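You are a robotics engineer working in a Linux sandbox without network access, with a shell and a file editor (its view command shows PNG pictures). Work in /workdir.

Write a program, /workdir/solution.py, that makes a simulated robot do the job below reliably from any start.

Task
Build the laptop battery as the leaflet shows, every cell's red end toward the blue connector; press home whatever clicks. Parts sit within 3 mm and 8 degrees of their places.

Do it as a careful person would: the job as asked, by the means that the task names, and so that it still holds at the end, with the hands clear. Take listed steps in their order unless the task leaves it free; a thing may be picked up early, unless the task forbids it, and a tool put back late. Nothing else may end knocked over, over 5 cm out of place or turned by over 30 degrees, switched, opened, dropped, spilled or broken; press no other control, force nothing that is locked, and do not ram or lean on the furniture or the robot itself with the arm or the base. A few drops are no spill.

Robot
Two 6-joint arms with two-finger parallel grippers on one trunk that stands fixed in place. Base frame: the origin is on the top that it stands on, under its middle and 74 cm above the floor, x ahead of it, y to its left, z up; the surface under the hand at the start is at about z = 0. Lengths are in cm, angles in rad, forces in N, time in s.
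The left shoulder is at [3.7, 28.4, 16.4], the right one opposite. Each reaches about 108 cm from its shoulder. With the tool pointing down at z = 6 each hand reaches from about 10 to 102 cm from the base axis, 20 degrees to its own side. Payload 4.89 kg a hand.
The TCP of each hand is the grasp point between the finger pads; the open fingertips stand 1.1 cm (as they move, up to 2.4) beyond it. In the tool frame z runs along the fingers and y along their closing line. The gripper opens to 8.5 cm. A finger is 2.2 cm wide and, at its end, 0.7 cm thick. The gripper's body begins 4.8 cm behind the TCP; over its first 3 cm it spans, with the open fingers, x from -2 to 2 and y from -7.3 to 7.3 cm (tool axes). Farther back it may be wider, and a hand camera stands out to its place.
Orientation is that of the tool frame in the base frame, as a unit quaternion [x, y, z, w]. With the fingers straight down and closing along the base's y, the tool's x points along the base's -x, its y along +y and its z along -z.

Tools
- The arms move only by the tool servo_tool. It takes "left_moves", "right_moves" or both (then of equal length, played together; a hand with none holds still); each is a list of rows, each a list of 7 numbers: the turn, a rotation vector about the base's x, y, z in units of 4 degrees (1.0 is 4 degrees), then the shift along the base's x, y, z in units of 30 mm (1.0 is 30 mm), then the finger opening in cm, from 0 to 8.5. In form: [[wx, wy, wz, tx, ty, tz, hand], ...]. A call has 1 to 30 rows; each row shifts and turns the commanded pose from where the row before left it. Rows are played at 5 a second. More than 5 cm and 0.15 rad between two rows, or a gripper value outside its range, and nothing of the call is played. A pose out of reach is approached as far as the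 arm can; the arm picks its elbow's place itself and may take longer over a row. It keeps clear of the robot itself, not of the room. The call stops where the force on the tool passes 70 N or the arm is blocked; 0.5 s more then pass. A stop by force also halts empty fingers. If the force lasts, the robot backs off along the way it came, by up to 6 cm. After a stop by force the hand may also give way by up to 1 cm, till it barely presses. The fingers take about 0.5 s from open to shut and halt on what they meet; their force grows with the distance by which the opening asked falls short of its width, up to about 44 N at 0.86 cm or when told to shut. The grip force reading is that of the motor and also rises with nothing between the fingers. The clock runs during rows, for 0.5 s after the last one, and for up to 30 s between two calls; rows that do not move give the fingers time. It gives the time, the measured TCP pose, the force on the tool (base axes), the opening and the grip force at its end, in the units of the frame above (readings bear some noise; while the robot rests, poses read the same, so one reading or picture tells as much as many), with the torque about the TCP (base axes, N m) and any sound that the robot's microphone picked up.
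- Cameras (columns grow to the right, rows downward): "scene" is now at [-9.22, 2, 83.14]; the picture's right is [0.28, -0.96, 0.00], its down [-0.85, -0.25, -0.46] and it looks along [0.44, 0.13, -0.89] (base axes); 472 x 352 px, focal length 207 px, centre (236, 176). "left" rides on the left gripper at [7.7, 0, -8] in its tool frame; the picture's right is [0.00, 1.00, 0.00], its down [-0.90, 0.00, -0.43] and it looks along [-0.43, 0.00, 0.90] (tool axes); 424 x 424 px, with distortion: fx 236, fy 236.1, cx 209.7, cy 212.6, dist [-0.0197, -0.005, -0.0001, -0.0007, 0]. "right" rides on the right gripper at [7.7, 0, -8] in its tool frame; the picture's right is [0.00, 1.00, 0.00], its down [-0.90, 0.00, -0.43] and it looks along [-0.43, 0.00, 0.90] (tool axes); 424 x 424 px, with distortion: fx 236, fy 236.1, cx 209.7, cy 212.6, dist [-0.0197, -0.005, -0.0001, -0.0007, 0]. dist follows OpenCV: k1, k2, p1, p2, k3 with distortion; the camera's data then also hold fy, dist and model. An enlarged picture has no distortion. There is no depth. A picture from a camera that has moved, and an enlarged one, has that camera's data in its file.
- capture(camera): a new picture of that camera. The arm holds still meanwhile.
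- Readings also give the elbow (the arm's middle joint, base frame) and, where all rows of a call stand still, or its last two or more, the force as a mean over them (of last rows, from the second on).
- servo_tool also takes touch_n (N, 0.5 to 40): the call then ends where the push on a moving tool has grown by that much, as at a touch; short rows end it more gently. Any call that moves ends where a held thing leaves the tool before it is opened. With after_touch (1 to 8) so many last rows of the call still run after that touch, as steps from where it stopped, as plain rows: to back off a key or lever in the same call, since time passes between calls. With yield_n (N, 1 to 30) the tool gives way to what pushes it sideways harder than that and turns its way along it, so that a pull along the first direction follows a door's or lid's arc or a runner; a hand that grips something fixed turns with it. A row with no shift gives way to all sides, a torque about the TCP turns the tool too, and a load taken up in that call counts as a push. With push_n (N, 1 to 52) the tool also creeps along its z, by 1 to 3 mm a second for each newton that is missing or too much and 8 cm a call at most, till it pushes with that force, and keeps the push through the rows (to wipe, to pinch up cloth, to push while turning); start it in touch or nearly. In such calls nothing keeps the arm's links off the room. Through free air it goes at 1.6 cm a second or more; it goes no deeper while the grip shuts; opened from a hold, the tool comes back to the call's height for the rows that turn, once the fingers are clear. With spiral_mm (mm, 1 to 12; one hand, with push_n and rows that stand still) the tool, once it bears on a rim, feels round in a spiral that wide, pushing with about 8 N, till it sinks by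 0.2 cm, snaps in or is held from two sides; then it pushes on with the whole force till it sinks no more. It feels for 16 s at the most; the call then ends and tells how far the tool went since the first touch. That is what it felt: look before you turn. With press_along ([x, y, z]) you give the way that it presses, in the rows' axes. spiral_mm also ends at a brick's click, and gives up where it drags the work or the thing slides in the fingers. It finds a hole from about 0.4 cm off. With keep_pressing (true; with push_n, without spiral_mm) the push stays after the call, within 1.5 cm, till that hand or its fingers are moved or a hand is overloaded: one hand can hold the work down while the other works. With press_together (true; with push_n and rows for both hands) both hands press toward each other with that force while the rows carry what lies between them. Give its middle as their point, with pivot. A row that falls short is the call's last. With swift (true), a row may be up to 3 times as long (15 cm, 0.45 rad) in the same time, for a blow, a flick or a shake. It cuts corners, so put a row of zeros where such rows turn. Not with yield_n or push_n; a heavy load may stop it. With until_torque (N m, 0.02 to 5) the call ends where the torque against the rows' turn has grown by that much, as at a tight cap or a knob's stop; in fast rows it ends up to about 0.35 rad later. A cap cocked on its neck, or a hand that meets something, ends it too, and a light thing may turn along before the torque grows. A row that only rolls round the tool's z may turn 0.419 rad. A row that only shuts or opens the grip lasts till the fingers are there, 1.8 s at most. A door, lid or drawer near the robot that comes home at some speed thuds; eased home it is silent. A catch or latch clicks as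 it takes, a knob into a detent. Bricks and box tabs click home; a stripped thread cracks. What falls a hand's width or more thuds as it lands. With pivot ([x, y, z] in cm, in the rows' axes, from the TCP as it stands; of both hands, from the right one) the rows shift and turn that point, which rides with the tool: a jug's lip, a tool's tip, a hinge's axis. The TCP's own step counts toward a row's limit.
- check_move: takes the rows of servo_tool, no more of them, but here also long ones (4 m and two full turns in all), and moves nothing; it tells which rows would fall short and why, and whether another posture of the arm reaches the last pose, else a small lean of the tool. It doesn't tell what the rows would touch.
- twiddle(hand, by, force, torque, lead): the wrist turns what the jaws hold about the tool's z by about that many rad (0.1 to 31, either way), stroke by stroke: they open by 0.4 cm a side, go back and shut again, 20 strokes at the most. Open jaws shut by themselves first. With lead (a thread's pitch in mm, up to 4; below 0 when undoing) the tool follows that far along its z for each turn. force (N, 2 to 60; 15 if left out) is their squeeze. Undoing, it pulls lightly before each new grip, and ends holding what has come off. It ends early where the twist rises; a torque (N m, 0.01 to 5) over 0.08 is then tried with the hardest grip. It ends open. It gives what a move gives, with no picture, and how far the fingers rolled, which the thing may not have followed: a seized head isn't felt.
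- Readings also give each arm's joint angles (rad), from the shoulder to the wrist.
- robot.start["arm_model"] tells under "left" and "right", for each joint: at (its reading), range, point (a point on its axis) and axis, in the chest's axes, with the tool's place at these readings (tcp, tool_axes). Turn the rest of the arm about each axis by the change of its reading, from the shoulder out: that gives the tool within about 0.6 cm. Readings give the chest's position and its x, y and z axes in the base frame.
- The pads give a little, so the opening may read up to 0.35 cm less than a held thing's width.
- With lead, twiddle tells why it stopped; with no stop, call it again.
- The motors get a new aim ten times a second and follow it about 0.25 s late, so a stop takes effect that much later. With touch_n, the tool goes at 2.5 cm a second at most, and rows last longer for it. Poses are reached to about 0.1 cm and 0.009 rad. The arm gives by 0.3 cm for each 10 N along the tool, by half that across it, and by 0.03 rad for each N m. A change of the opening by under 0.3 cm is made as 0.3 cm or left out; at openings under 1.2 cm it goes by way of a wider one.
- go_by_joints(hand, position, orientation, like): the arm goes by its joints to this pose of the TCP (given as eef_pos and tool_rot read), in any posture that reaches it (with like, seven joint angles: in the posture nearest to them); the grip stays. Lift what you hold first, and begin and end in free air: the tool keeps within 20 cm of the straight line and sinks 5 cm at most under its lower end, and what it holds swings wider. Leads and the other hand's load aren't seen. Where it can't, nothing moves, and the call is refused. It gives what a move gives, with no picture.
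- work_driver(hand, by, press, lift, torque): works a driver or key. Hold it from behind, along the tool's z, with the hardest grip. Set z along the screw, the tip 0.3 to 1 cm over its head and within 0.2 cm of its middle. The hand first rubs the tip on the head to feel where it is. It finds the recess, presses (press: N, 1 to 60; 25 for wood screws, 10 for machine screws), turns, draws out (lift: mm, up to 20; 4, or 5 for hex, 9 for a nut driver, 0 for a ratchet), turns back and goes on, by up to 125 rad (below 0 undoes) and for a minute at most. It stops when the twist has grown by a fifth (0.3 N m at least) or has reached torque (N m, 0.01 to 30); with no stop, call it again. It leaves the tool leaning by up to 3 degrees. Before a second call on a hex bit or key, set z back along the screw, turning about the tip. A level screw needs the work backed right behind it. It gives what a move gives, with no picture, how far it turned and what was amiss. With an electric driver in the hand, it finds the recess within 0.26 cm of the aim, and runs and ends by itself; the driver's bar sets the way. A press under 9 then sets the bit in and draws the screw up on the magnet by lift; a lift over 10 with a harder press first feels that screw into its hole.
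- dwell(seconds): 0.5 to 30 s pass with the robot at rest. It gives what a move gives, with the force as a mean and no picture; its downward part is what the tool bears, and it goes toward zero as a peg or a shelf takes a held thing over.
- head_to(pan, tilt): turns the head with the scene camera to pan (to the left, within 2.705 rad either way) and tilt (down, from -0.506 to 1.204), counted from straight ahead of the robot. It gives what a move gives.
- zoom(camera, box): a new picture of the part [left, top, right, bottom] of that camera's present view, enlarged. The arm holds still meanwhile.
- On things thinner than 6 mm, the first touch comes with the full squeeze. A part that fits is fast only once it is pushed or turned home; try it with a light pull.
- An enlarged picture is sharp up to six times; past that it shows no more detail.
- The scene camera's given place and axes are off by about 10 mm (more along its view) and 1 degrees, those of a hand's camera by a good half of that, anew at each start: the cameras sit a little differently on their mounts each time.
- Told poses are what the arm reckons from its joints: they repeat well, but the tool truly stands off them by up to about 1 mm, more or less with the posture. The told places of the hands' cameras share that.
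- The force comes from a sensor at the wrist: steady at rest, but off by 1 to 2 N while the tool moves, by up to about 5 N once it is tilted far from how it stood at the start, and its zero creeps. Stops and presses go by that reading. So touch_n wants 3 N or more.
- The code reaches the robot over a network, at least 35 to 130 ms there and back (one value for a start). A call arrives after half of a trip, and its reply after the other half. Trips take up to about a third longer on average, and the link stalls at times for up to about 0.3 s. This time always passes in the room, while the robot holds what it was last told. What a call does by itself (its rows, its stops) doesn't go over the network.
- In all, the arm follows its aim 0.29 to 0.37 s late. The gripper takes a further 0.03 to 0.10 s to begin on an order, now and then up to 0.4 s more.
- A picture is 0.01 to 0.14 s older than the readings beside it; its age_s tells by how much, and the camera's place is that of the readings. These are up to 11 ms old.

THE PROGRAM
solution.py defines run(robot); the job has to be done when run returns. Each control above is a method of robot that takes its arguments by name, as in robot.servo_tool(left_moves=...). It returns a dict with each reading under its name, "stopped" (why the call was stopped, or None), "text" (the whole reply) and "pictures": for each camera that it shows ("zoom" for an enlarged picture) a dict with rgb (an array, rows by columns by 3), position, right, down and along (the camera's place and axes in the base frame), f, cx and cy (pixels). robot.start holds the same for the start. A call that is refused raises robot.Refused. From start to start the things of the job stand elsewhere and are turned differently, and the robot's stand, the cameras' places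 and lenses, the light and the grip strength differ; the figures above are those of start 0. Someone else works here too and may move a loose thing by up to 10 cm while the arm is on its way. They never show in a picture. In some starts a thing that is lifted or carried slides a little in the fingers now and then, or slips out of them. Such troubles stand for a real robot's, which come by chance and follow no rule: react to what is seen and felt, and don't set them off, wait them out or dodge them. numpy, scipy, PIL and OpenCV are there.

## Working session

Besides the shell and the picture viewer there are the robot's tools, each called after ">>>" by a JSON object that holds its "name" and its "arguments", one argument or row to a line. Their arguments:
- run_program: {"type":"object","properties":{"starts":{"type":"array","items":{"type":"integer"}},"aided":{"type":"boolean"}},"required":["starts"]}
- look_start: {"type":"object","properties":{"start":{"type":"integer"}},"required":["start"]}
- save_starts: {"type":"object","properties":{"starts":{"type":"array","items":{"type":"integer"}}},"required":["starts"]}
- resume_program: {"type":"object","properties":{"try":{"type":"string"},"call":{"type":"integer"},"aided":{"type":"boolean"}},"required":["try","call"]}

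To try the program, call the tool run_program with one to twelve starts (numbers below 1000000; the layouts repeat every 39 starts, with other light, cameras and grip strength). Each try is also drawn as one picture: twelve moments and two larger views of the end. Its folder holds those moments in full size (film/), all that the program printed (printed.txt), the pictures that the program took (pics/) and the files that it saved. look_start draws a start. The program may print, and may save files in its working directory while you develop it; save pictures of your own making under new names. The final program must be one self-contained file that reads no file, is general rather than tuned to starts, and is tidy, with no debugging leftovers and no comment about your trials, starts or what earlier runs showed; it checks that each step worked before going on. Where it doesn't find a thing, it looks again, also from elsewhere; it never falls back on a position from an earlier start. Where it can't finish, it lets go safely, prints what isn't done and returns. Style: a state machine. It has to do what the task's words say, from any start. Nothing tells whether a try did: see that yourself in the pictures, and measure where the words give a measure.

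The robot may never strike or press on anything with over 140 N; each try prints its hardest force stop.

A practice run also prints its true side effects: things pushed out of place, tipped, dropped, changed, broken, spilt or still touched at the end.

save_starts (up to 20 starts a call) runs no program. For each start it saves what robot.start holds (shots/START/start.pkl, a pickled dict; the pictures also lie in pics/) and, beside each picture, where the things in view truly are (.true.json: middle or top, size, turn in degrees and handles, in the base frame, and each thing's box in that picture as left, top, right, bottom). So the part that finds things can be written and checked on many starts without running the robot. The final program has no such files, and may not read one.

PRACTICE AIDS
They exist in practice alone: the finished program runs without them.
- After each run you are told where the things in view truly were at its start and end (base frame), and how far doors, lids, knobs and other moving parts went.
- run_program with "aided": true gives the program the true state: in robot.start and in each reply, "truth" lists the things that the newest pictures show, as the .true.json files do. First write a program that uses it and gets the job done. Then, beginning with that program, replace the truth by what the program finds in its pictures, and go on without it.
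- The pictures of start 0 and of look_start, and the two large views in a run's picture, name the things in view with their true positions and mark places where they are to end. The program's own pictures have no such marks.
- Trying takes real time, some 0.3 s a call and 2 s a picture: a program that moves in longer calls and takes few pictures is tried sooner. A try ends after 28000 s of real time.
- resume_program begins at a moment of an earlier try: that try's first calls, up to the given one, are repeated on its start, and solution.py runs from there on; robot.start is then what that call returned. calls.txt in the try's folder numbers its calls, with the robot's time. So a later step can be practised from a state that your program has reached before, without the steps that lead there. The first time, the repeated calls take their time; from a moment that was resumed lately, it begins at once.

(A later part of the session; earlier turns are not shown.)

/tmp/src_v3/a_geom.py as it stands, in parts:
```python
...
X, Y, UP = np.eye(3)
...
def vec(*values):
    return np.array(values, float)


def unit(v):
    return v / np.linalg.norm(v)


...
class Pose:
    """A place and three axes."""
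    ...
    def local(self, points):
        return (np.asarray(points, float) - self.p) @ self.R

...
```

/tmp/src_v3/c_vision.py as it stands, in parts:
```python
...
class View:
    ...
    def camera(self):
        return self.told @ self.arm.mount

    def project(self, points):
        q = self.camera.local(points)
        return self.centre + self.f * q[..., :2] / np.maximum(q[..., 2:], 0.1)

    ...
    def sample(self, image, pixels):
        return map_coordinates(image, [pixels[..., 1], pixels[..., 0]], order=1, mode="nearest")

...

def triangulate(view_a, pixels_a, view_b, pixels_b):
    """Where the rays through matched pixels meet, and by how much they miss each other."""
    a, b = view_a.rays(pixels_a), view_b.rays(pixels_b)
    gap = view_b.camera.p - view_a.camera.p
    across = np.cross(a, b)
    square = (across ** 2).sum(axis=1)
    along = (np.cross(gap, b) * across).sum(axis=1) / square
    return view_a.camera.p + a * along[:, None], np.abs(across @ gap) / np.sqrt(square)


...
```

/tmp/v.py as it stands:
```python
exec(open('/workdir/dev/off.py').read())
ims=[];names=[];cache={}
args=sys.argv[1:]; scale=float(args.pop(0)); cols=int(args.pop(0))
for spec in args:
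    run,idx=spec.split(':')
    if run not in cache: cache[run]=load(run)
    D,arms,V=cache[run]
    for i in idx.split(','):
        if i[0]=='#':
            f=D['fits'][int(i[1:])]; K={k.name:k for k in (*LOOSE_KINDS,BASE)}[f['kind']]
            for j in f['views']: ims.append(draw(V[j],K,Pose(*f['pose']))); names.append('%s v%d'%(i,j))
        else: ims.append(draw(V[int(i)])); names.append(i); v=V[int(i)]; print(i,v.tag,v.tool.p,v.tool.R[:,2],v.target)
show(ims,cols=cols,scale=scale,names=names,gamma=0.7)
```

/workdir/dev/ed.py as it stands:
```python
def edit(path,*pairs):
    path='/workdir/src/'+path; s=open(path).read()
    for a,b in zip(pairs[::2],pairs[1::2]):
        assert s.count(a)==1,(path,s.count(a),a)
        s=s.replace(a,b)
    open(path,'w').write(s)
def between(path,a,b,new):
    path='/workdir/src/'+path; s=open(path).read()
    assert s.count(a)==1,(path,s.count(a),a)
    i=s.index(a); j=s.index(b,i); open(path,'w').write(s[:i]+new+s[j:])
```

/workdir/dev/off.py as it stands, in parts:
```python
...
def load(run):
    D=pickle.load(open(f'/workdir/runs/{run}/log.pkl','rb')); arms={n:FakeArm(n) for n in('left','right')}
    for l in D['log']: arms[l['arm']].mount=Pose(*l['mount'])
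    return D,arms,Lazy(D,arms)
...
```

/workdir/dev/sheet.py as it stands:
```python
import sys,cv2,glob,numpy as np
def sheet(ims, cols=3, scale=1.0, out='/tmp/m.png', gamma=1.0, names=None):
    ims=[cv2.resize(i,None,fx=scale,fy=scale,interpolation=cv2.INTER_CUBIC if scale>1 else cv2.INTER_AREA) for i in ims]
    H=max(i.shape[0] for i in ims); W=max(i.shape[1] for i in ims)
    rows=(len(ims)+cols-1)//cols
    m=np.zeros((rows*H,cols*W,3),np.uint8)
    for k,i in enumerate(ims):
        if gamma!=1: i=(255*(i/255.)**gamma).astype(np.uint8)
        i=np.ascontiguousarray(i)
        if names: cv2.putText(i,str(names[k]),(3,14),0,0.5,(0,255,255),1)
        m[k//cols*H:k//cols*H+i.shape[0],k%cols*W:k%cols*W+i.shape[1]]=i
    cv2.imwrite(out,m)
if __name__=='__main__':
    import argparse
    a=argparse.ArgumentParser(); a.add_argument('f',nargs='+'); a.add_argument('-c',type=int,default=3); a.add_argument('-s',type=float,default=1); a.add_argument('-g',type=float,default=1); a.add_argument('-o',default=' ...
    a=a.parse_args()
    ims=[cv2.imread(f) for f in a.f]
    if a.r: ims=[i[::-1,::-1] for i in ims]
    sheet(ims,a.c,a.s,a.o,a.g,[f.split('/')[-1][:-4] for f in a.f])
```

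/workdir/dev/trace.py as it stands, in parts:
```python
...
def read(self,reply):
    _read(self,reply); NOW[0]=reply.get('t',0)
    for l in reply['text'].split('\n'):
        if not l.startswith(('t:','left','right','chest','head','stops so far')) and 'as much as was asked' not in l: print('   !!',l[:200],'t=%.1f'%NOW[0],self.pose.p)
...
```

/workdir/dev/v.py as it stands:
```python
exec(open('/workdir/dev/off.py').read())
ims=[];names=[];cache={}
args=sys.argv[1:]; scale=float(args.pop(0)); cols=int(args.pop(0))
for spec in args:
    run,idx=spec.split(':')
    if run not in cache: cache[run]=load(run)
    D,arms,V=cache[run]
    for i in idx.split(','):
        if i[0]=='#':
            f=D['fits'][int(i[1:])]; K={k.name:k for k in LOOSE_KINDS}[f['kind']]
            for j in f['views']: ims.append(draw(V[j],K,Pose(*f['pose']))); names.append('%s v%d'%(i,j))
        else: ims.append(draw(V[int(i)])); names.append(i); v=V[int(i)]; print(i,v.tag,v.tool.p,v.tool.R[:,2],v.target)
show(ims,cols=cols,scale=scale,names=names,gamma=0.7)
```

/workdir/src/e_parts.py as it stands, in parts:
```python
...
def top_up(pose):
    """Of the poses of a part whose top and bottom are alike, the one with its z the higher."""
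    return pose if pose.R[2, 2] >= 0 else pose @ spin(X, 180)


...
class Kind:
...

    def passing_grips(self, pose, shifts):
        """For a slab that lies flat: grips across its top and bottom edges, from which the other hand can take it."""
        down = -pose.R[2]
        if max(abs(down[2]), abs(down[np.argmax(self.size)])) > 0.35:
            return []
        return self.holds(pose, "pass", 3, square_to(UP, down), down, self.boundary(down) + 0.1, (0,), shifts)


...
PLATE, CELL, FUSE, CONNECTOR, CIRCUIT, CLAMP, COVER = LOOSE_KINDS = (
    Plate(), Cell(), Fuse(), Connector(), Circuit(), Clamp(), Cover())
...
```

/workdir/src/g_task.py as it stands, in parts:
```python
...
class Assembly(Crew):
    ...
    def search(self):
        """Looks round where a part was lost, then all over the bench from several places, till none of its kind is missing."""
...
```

```bash
cd /workdir && grep -n "DROP contact" -A14 runs/024_start{3,9,43}/trace.txt | grep "recognise\|plan\|DROP" | cut -c1-170; grep -n "ion board v" runs/024_start43/trace.txt | grep recog | cut -c1-170; python3 - <<'E'
import pickle
D=pickle.load(open('/workdir/runs/024_start9/log.pkl','rb'))
for t in D['log'][185]['truth']: print(t)
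E
python3 dev/v.py 0.85 4 024_start9:179,180,185,186,196,197,193,194
```

```text
runs/024_start3/trace.txt:22:DROP contact plate back 0 at [-11.06  -0.21   3.56]
runs/024_start3/trace.txt-28-   recognise act plate v[34, 35, 36] #44 sup 0.84 [34.66 21.74  2.14] y90.0 t1.4 R2[0.02 0.   1.  ] T[34.6, 21.7, 2.1] y-90 t0
runs/024_start3/trace.txt-35-   recognise act plate v[38, 39, 40] #61 sup 0.70 [ 28.39 -10.79   1.96] y89.9 t0.0 R2[ 0. -0.  1.] T[28.3, -10.8, 1.9] y-90 t0
runs/024_start3/trace.txt-36-   plan right fit cost 0.0 open 5.60 roll 55 z[ 0.  0. -1.] 1.5s
runs/024_start3/trace.txt:73:DROP contact plate back 0 at [ 9.54 -0.2   3.44]
runs/024_start3/trace.txt-79-   recognise act plate v[60, 61, 62] #104 sup 0.71 [34.62  1.33  2.23] y89.3 t0.1 R2[-0. -0.  1.] T[34.5, 1.2, 2.1] y-91 t5
runs/024_start9/trace.txt:38:DROP contact plate back 0 at [-4.35 -0.19  3.52]
runs/024_start9/trace.txt-44-   recognise act plate v[42, 43, 44] #49 sup 0.64 [29.5   9.87  2.18] y90.1 t0.3 R2[-0. -0.  1.] T[29.5, 9.8, 2.1] y-90 t0
runs/024_start9/trace.txt-50-   recognise act plate v[46, 47, 48] #65 sup 0.65 [ 23.27 -19.57   1.97] y89.8 t0.0 R2[ 0. -0.  1.] T[23.3, -19.6, 1.9] y-90 t0
runs/024_start9/trace.txt-51-   plan right fit cost 0.0 open 5.60 roll 65 z[ 0.  0. -1.] 1.7s
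runs/024_start43/trace.txt:38:DROP contact plate back 2 at [-4.35 -1.9   4.19]
runs/024_start43/trace.txt-44-   recognise act plate v[42, 43, 44] #62 sup 0.88 [30.96 14.88  2.63] y90.1 t19.4 R2[ 0.01 -0.33  0.94] T[30.9, 14.9, 2.6] y-90 t20
runs/024_start43/trace.txt-45-   plan right move cost 10.6 open 1.25 roll -54 z[-0.    0.01 -1.  ] 1.8s
357:   recognise ion board v[183, 184] #405 sup 0.82 [26.91 10.47  1.89] y90.3 t3.7 R2[ 0.01 -0.06  1.  ] T[26.8, 10.5, 2.0] y-90 t0
369:   recognise ion board v[188, 189] #414 sup 0.69 [35.68 10.73  3.22] y90.3 t89.4 R2[ 0.01 -1.    0.01] T[35.7, 10.8, 3.2] y-90 t90
{'name': 'contact plate', 'centre': [29.6, 9.9, 2.1], 'size': [0.3, 4.6, 1.8], 'yaw': -90.0, 'tilt': 0, 'foot_top_z': [1.2, 3.0]}
{'name': 'contact plate', 'centre': [29.6, 3.1, 2.1], 'size': [0.3, 4.6, 1.8], 'yaw': -89.0, 'tilt': 0, 'foot_top_z': [1.2, 3.0]}
{'name': 'green battery cell', 'centre': [28.5, 6.5, 2.1], 'size': [6.5, 1.8, 1.8], 'yaw': -90.0, 'tilt': 0, 'foot_top_z': [1.2, 3.0]}
{'name': 'green battery cell', 'centre': [30.8, -0.4, 2.1], 'size': [6.5, 1.8, 1.8], 'yaw': -90.0, 'tilt': 23, 'foot_top_z': [0.9, 3.3]}
{'name': 'green battery cell', 'centre': [28.6, -0.4, 2.1], 'size': [6.5, 1.8, 1.8], 'yaw': -90.0, 'tilt': 0, 'foot_top_z': [1.2, 3.0]}
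{'name': 'green battery cell', 'centre': [30.7, 6.5, 2.1], 'size': [6.5, 1.8, 1.8], 'yaw': -90.0, 'tilt': 0, 'foot_top_z': [1.2, 3.0]}
{'name': 'protection board', 'centre': [32.3, 6.5, 2.1], 'size': [12.0, 0.3, 1.9], 'yaw': -90.0, 'tilt': 0, 'foot_top_z': [1.2, 3.1]}
{'name': 'cell clamp', 'centre': [29.7, 4.6, 3.2], 'size': [1.6, 3.4, 0.4], 'yaw': -90.0, 'tilt': 180, 'foot_top_z': [3.1, 3.4]}
{'name': 'connector block', 'centre': [30.5, -5.3, 2.5], 'size': [1.2, 2.4, 2.2], 'yaw': -90.0, 'tilt': 0, 'foot_top_z': [1.4, 3.6]}
{'name': 'thermal fuse', 'centre': [28.3, -5.3, 2.4], 'size': [1.2, 0.7, 1.4], 'yaw': 90.0, 'tilt': 0, 'foot_top_z': [1.7, 3.1]}
{'name': 'upper battery shell', 'centre': [39.5, 5.5, 1.8], 'size': [24.2, 5.6, 1.7], 'yaw': -90.0, 'tilt': 0, 'foot_top_z': [1.0, 2.7]}
{'name': 'lower battery shell', 'centre': [29.9, 5.6, 2.2], 'size': [24.2, 5.6, 2.4], 'yaw': -90.0, 'tilt': 0, 'foot_top_z': [1.0, 3.4]}
{'name': 'grey job board', 'centre': [30.3, 5.5, 1.0], 'size': [68.0, 27.0, 1.9], 'yaw': -90.0, 'tilt': 0, 'foot_top_z': [0.0, 1.9]}
{'name': 'battery leaflet', 'centre': [57.4, 2.9, 13.3], 'size': [42.0, 19.3, 26.5], 'yaw': -93.0, 'tilt': 0, 'foot_top_z': [0.0, 26.5]}
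179 examine [30.02  4.83 13.05] [-0.01  0.   -1.  ] [24.3   4.81  2.09]
180 examine [20.73  4.87  9.34] [-0.05  0.   -1.  ] [24.3   4.81  2.09]
185 examine [35.33  4.5  14.17] [ 0. -0. -1.] [29.62  4.56  3.32]
186 examine [26.12  3.6  10.53] [-0.05 -0.01 -1.  ] [29.62  4.56  3.32]
196 examine [ 37.25 -22.75  13.03] [-0.  0. -1.] [ 31.54 -22.83   2.09]
197 examine [ 27.98 -22.82   9.34] [-0.05 -0.   -1.  ] [ 31.54 -22.83   2.09]
193 examine [35.35  4.6  14.19] [-0. -0. -1.] [29.64  4.58  3.32]
194 examine [26.08  5.54 10.48] [-0.06  0.01 -1.  ] [29.64  4.58  3.32]
```

View /tmp/m.png

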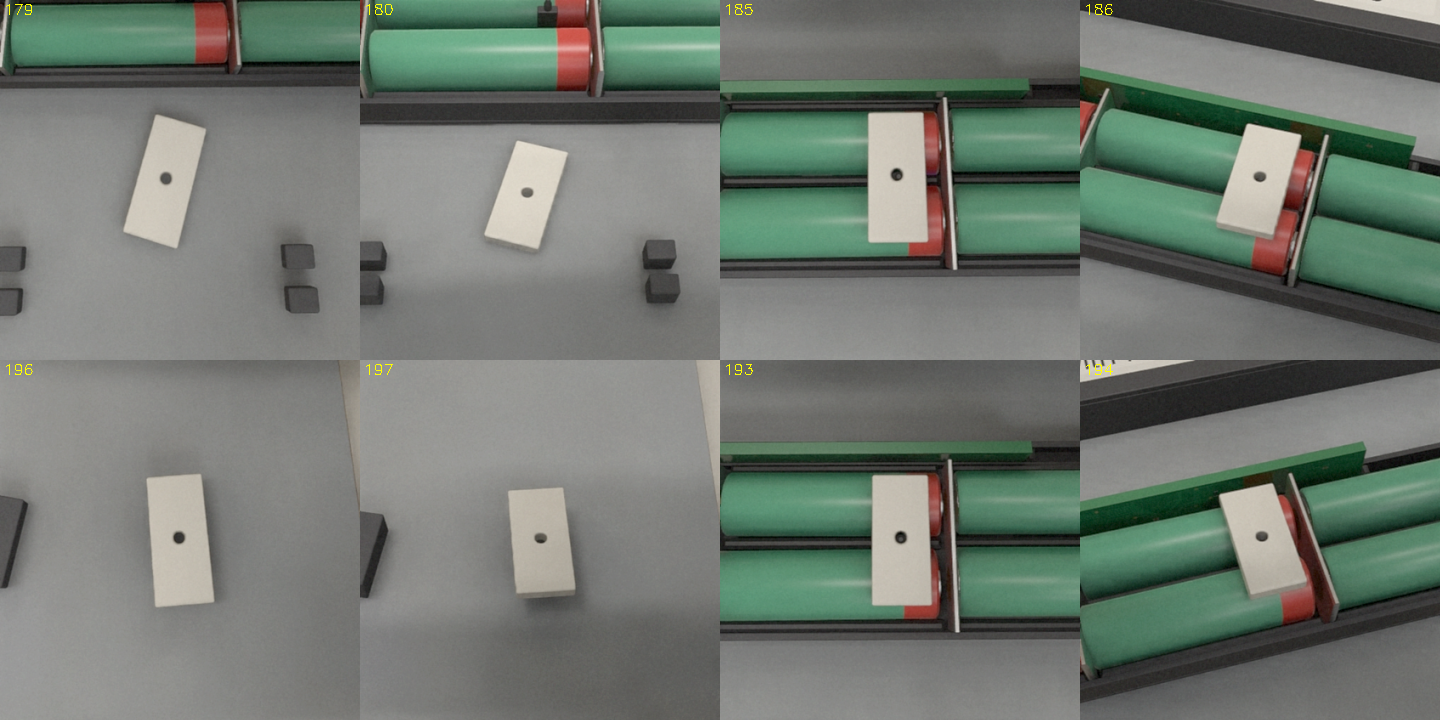

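```bash
cd /workdir && grep -n "recognise act plate.* t[89][0-9]\.\|recognise act plate.* t[67][0-9]\." runs/0{17,18,19,21,24}_*/trace.txt | cut -c1-170; python3 dev/v.py 0.85 4 024_start43:183,184,188,189,42,43,44,39 021_start17:179,180,184,185
```

```text
runs/019_start0/trace.txt:27:   recognise act plate v[33, 34, 35] #34 sup 0.82 [23.43  4.35  2.32] y-4.7 t88.1 R2[0.89 0.46 0.03] T[23.5, 4.3, 2.2] y-5 t92
runs/019_start0/trace.txt:35:   recognise act plate v[37, 38, 39] #41 sup 0.75 [19.77 -5.84  1.21] y-156.9 t90.0 R2[ 1. -0.  0.] T[19.8, -5.9, 1.1] y81 t90
runs/021_start17/trace.txt:28:   recognise act plate v[34, 35, 36] #32 sup 0.81 [24.62  8.97  1.57] y5.1 t89.7 R2[ 0.99 -0.16  0.01] T[24.6, 9.0, 1.5] y0 t89
183 examine [32.55 10.78 12.98] [-0.  0. -1.] [26.83 10.89  2.  ]
184 examine [23.17 10.82  9.22] [-0.06 -0.   -1.  ] [26.83 10.89  2.  ]
188 examine [42.69 11.18 12.7 ] [-0. -0. -1.] [37.08 11.26  1.8 ]
189 examine [33.53 10.27  8.95] [-0.05 -0.02 -1.  ] [37.08 11.26  1.8 ]
42 examine [38.57 14.86 12.61] [-0. -0. -1.] [32.89 14.84  1.71]
43 examine [34.09 18.31  8.82] [ 0.02  0.05 -1.  ] [32.89 14.84  1.71]
44 examine [30.12 17.22  8.82] [-0.04  0.03 -1.  ] [32.89 14.84  1.71]
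39 pick [ 28.34 -10.79   7.79] [-0.  0. -1.] [ 28.33 -10.8    1.98]
179 examine [44.51 29.5  12.26] [ 0.  0. -1.] [38.78 29.51  1.35]
180 examine [35.34 28.67  8.55] [-0.05 -0.01 -1.  ] [38.78 29.51  1.35]
184 examine [46.6  29.42 12.19] [ 0.  0. -1.] [40.88 29.41  1.27]
185 examine [37.4  30.39  8.43] [-0.04  0.01 -1.  ] [40.88 29.41  1.27]
```

View /tmp/m.png

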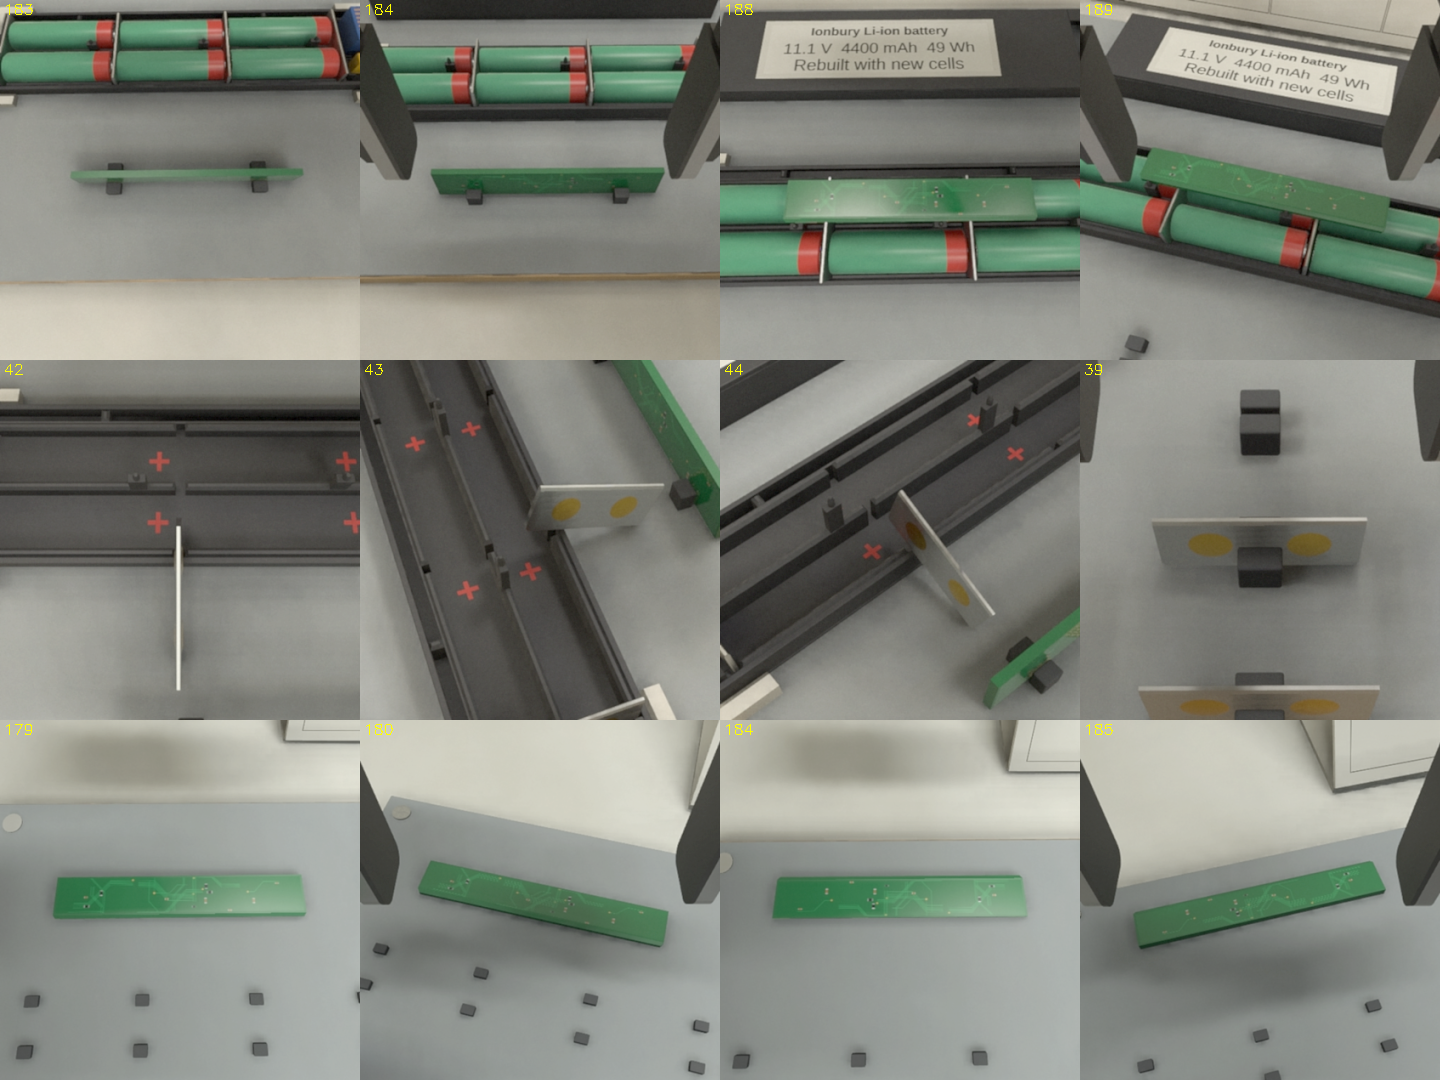

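```bash
cd /workdir && cat > /tmp/t.py <<'E'
exec(open('/workdir/dev/off.py').read())
def rect(v,pose,a,b,n,ha,hb,ppc):
    xs,ys=np.meshgrid(np.arange(-ha,ha,1/ppc),np.arange(hb,-hb,-1/ppc))
    P=pose(xs[...,None]*a+ys[...,None]*b+n); px=v.project(P).astype(np.float32)
    return cv2.remap(v.raw,px[...,0],px[...,1],cv2.INTER_CUBIC)
rows=[]
for run,fi in (('024_start43',405),('024_start43',414),('021_start17',386),('021_start17',401),('021_start17',416)):
    D,arms,V=load(run)
    best=max([f for f in D['fits'][max(0,fi-14):fi+1] if f['views']==D['fits'][fi]['views'] and f['kind']=='protection board'],key=lambda f:f['support'])
    pose=Pose(*best['pose']); ims=[]
    pose=top_up(pose)
    for j in best['views']:
        v=V[j]; s=np.sign(pose.local(v.camera.p)[1])
        im=rect(v,pose,-s*X,UP,s*0.15*Y,6.3,1.2,55); ims.append(im)
    rows.append(np.hstack(ims))
P=[]
for run,fi in (('019_start0',34),('019_start0',41),('021_start17',32)):
    D,arms,V=load(run)
    best=max([f for f in D['fits'][max(0,fi-14):fi+1] if f['views']==D['fits'][fi]['views'] and f['kind']=='contact plate'],key=lambda f:f['support'])
    pose=Pose(*best['pose']); ims=[]
    for j in best['views']:
        v=V[j]; s=np.sign(pose.local(v.camera.p)[0])
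        ims.append(rect(v,pose,s*Y,UP,s*0.06*X,2.7,1.25,85))
    r=np.hstack(ims); rows.append(cv2.resize(r,(rows[0].shape[1],r.shape[0])))
cv2.imwrite('/tmp/m.png',np.vstack(rows)[...,::-1])
E
python3 /tmp/t.py
```

```text
(no output)
```

View /tmp/m.png

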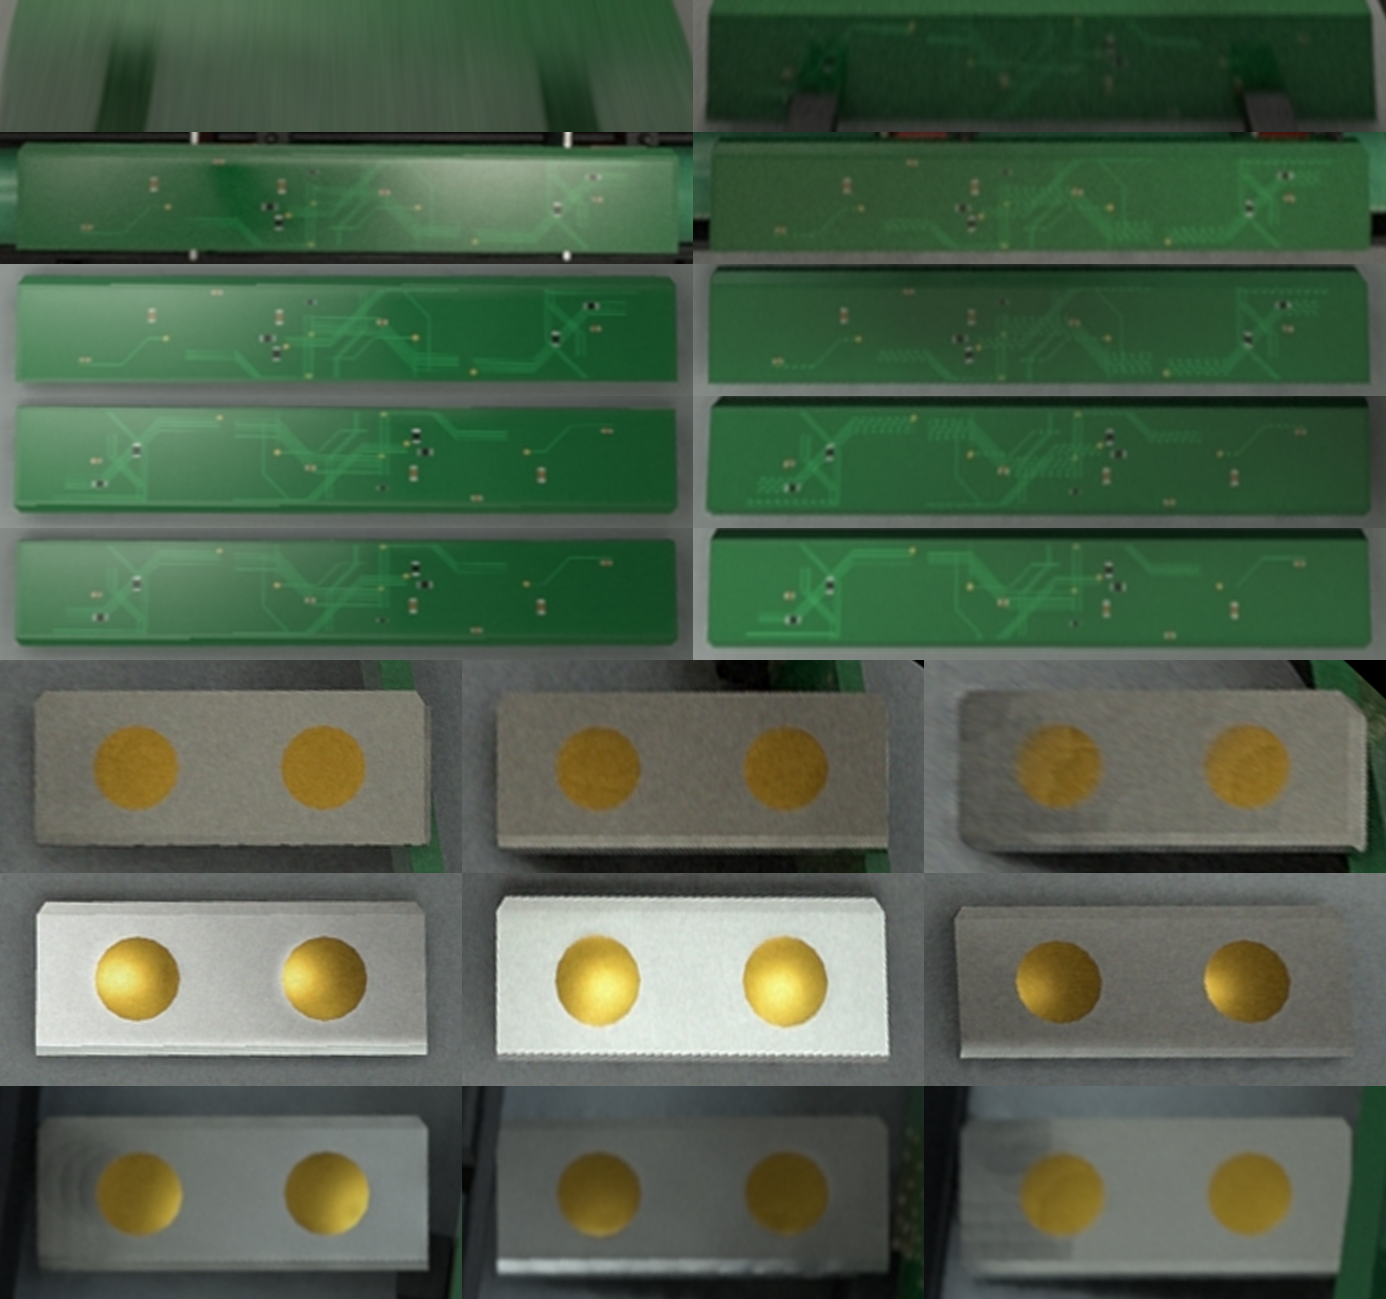

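```bash
cd /workdir && cat > /tmp/e.py <<'E'
exec(open('/workdir/dev/ed.py').read())
edit('c_vision.py','''def triangulate(''','''def outline_merit(view, plane, outline):
    """How well a line of points in the x, y plane of a pose runs along edges in a view, give or take a little shift."""
    shifts = np.array(list(product(np.arange(-10, 11) * 0.015, repeat=2)))
    channels, total = cv2.split(np.log(view.rgb + 0.03)), 0
    for a, b in zip(outline, outline[1:]):
        spots = np.linspace(a, b, round(np.linalg.norm(b - a) / 0.02))[1:-1] + shifts[:, None]
        step = 0.025 * unit(vec(b[1] - a[1], a[0] - b[0]))
        inner, outer = (view.project(plane.p + (spots + side * step) @ plane.R[:, :2].T) for side in (1, -1))
        contrast = np.linalg.norm([view.sample(channel, inner) - view.sample(channel, outer) for channel in channels], axis=0)
        total = total + np.sqrt(contrast).sum(axis=1)
    return total.max()


def triangulate(''')
edit('e_parts.py','''    def passing_grips(self, pose, shifts):''','''    def uprightness(self, pose, end, view):
        """For a slab, whose bottom corners are cut off: how much better one of its ends fits the view as it is than upside down."""
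        thin, long = np.eye(3)[np.argsort(self.size)[[0, 2]]]
        middle = end * long * self.size / 2 + thin * self.size / 2 * np.sign(pose.local(view.camera.p))
        plane = pose @ Pose(middle, np.column_stack([end * long, UP, thin]))
        half = self.size[2] / 2
        outline = np.array([(-0.5, half), (0, half), (0, 0.18 - half), (-0.11, -half), (-0.5, -half)])
        return outline_merit(view, plane, outline) - outline_merit(view, plane, outline * (1, -1))

    def passing_grips(self, pose, shifts):''')
E
python3 /tmp/e.py; cat > /tmp/t.py <<'E'
exec(open('/workdir/dev/off.py').read())
def best(D,fi):
    return max([f for f in D['fits'][max(0,fi-14):fi+1] if f['views']==D['fits'][fi]['views'] and f['kind']==D['fits'][fi]['kind']],key=lambda f:f['support'])
for run,fis in (('024_start43',(405,414,62)),('021_start17',(386,401,416,370,32)),('019_start0',(34,41))):
    D,arms,V=load(run)
    for fi in fis:
        f=best(D,fi); pose=top_up(Pose(*f['pose'])); K=PLATE if 'plate' in f['kind'] else CIRCUIT
        print(run,fi,K.name,[[round(K.uprightness(pose,e,V[j]),1) for e in (1,-1)] for j in f['views']])
import re
for run in ('021_start0','021_start7','021_start9','021_start12','024_start3'):
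    D,arms,V=load(run)
    for l in open(f'/workdir/runs/{run}/trace.txt'):
        m=re.search(r'recognise (act plate|ion board) .* #(\d+)',l)
        if m:
            f=best(D,int(m[2])); pose=top_up(Pose(*f['pose'])); K=PLATE if 'plate' in f['kind'] else CIRCUIT
            print(run,K.name,[[round(K.uprightness(pose,e,V[j]),1) for e in (1,-1)] for j in f['views'][1:]])
E
python3 /tmp/t.py | sed 's/np.float..//g'
```

```text
024_start43 405 protection board [[(-1.3), (-1.5)], [(-1.0), (-2.1)]]
024_start43 414 protection board [[(-3.7), (-3.5)], [(-3.3), (-3.7)]]
024_start43 62 contact plate [[(0.9), (-1.8)], [(4.6), (2.3)], [(5.6), (3.0)]]
021_start17 386 protection board [[(-3.1), (-4.6)], [(-1.1), (-3.5)]]
021_start17 401 protection board [[(1.5), (-0.5)], [(0.4), (-2.0)]]
021_start17 416 protection board [[(0.3), (-0.3)], [(-0.9), (-1.3)]]
021_start17 370 protection board [[(-3.3), (-1.3)], [(-2.8), (0.3)]]
021_start17 32 contact plate [[(11.1), (0.1)], [(6.5), (7.1)], [(-6.5), (-1.5)]]
019_start0 34 contact plate [[(-1.6), (-7.1)], [(-3.7), (-6.1)], [(-1.4), (-10.0)]]
019_start0 41 contact plate [[(-10.6), (-9.9)], [(-7.5), (-10.6)], [(1.4), (-1.5)]]
021_start0 contact plate [[(1.9), (1.9)], [(2.9), (-0.5)]]
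021_start0 contact plate [[(3.8), (-1.4)], [(1.7), (2.3)]]
021_start0 contact plate [[(3.0), (-0.7)], [(0.9), (1.8)]]
021_start0 contact plate [[(3.2), (0.5)], [(0.5), (1.3)]]
021_start0 protection board [[(-2.3), (-2.3)]]
021_start7 contact plate [[(3.0), (-0.5)], [(1.0), (1.5)]]
021_start7 contact plate [[(2.9), (-0.2)], [(0.9), (1.2)]]
021_start7 contact plate [[(2.7), (1.4)], [(0.3), (0.6)]]
021_start7 contact plate [[(1.8), (1.2)], [(-1.1), (1.9)]]
021_start7 protection board [[(-1.0), (-2.4)]]
021_start9 contact plate [[(4.1), (-1.3)], [(-0.7), (2.0)]]
021_start9 contact plate [[(4.5), (-0.0)], [(1.0), (2.2)]]
021_start9 contact plate [[(3.8), (-0.1)], [(0.9), (2.2)]]
021_start9 contact plate [[(2.9), (1.0)], [(1.2), (2.0)]]
021_start12 contact plate [[(3.2), (1.5)], [(3.6), (2.5)]]
021_start12 contact plate [[(2.7), (0.4)], [(1.5), (2.9)]]
021_start12 contact plate [[(3.6), (-0.9)], [(1.1), (3.5)]]
021_start12 contact plate [[(3.6), (0.0)], [(0.8), (2.5)]]
021_start12 protection board [[(-3.9), (-1.1)]]
024_start3 contact plate [[(4.1), (-0.9)], [(0.8), (3.0)]]
024_start3 contact plate [[(-1.8), (-2.2)], [(-1.1), (3.8)]]
024_start3 contact plate [[(3.3), (1.0)], [(-0.4), (1.5)]]
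024_start3 contact plate [[(4.2), (-0.6)], [(-1.1), (2.9)]]
024_start3 contact plate [[(4.4), (-0.0)], [(0.3), (2.5)]]
024_start3 contact plate [[(3.5), (5.4)], [(2.4), (0.2)]]
024_start3 protection board [[(-0.8), (0.4)]]
```

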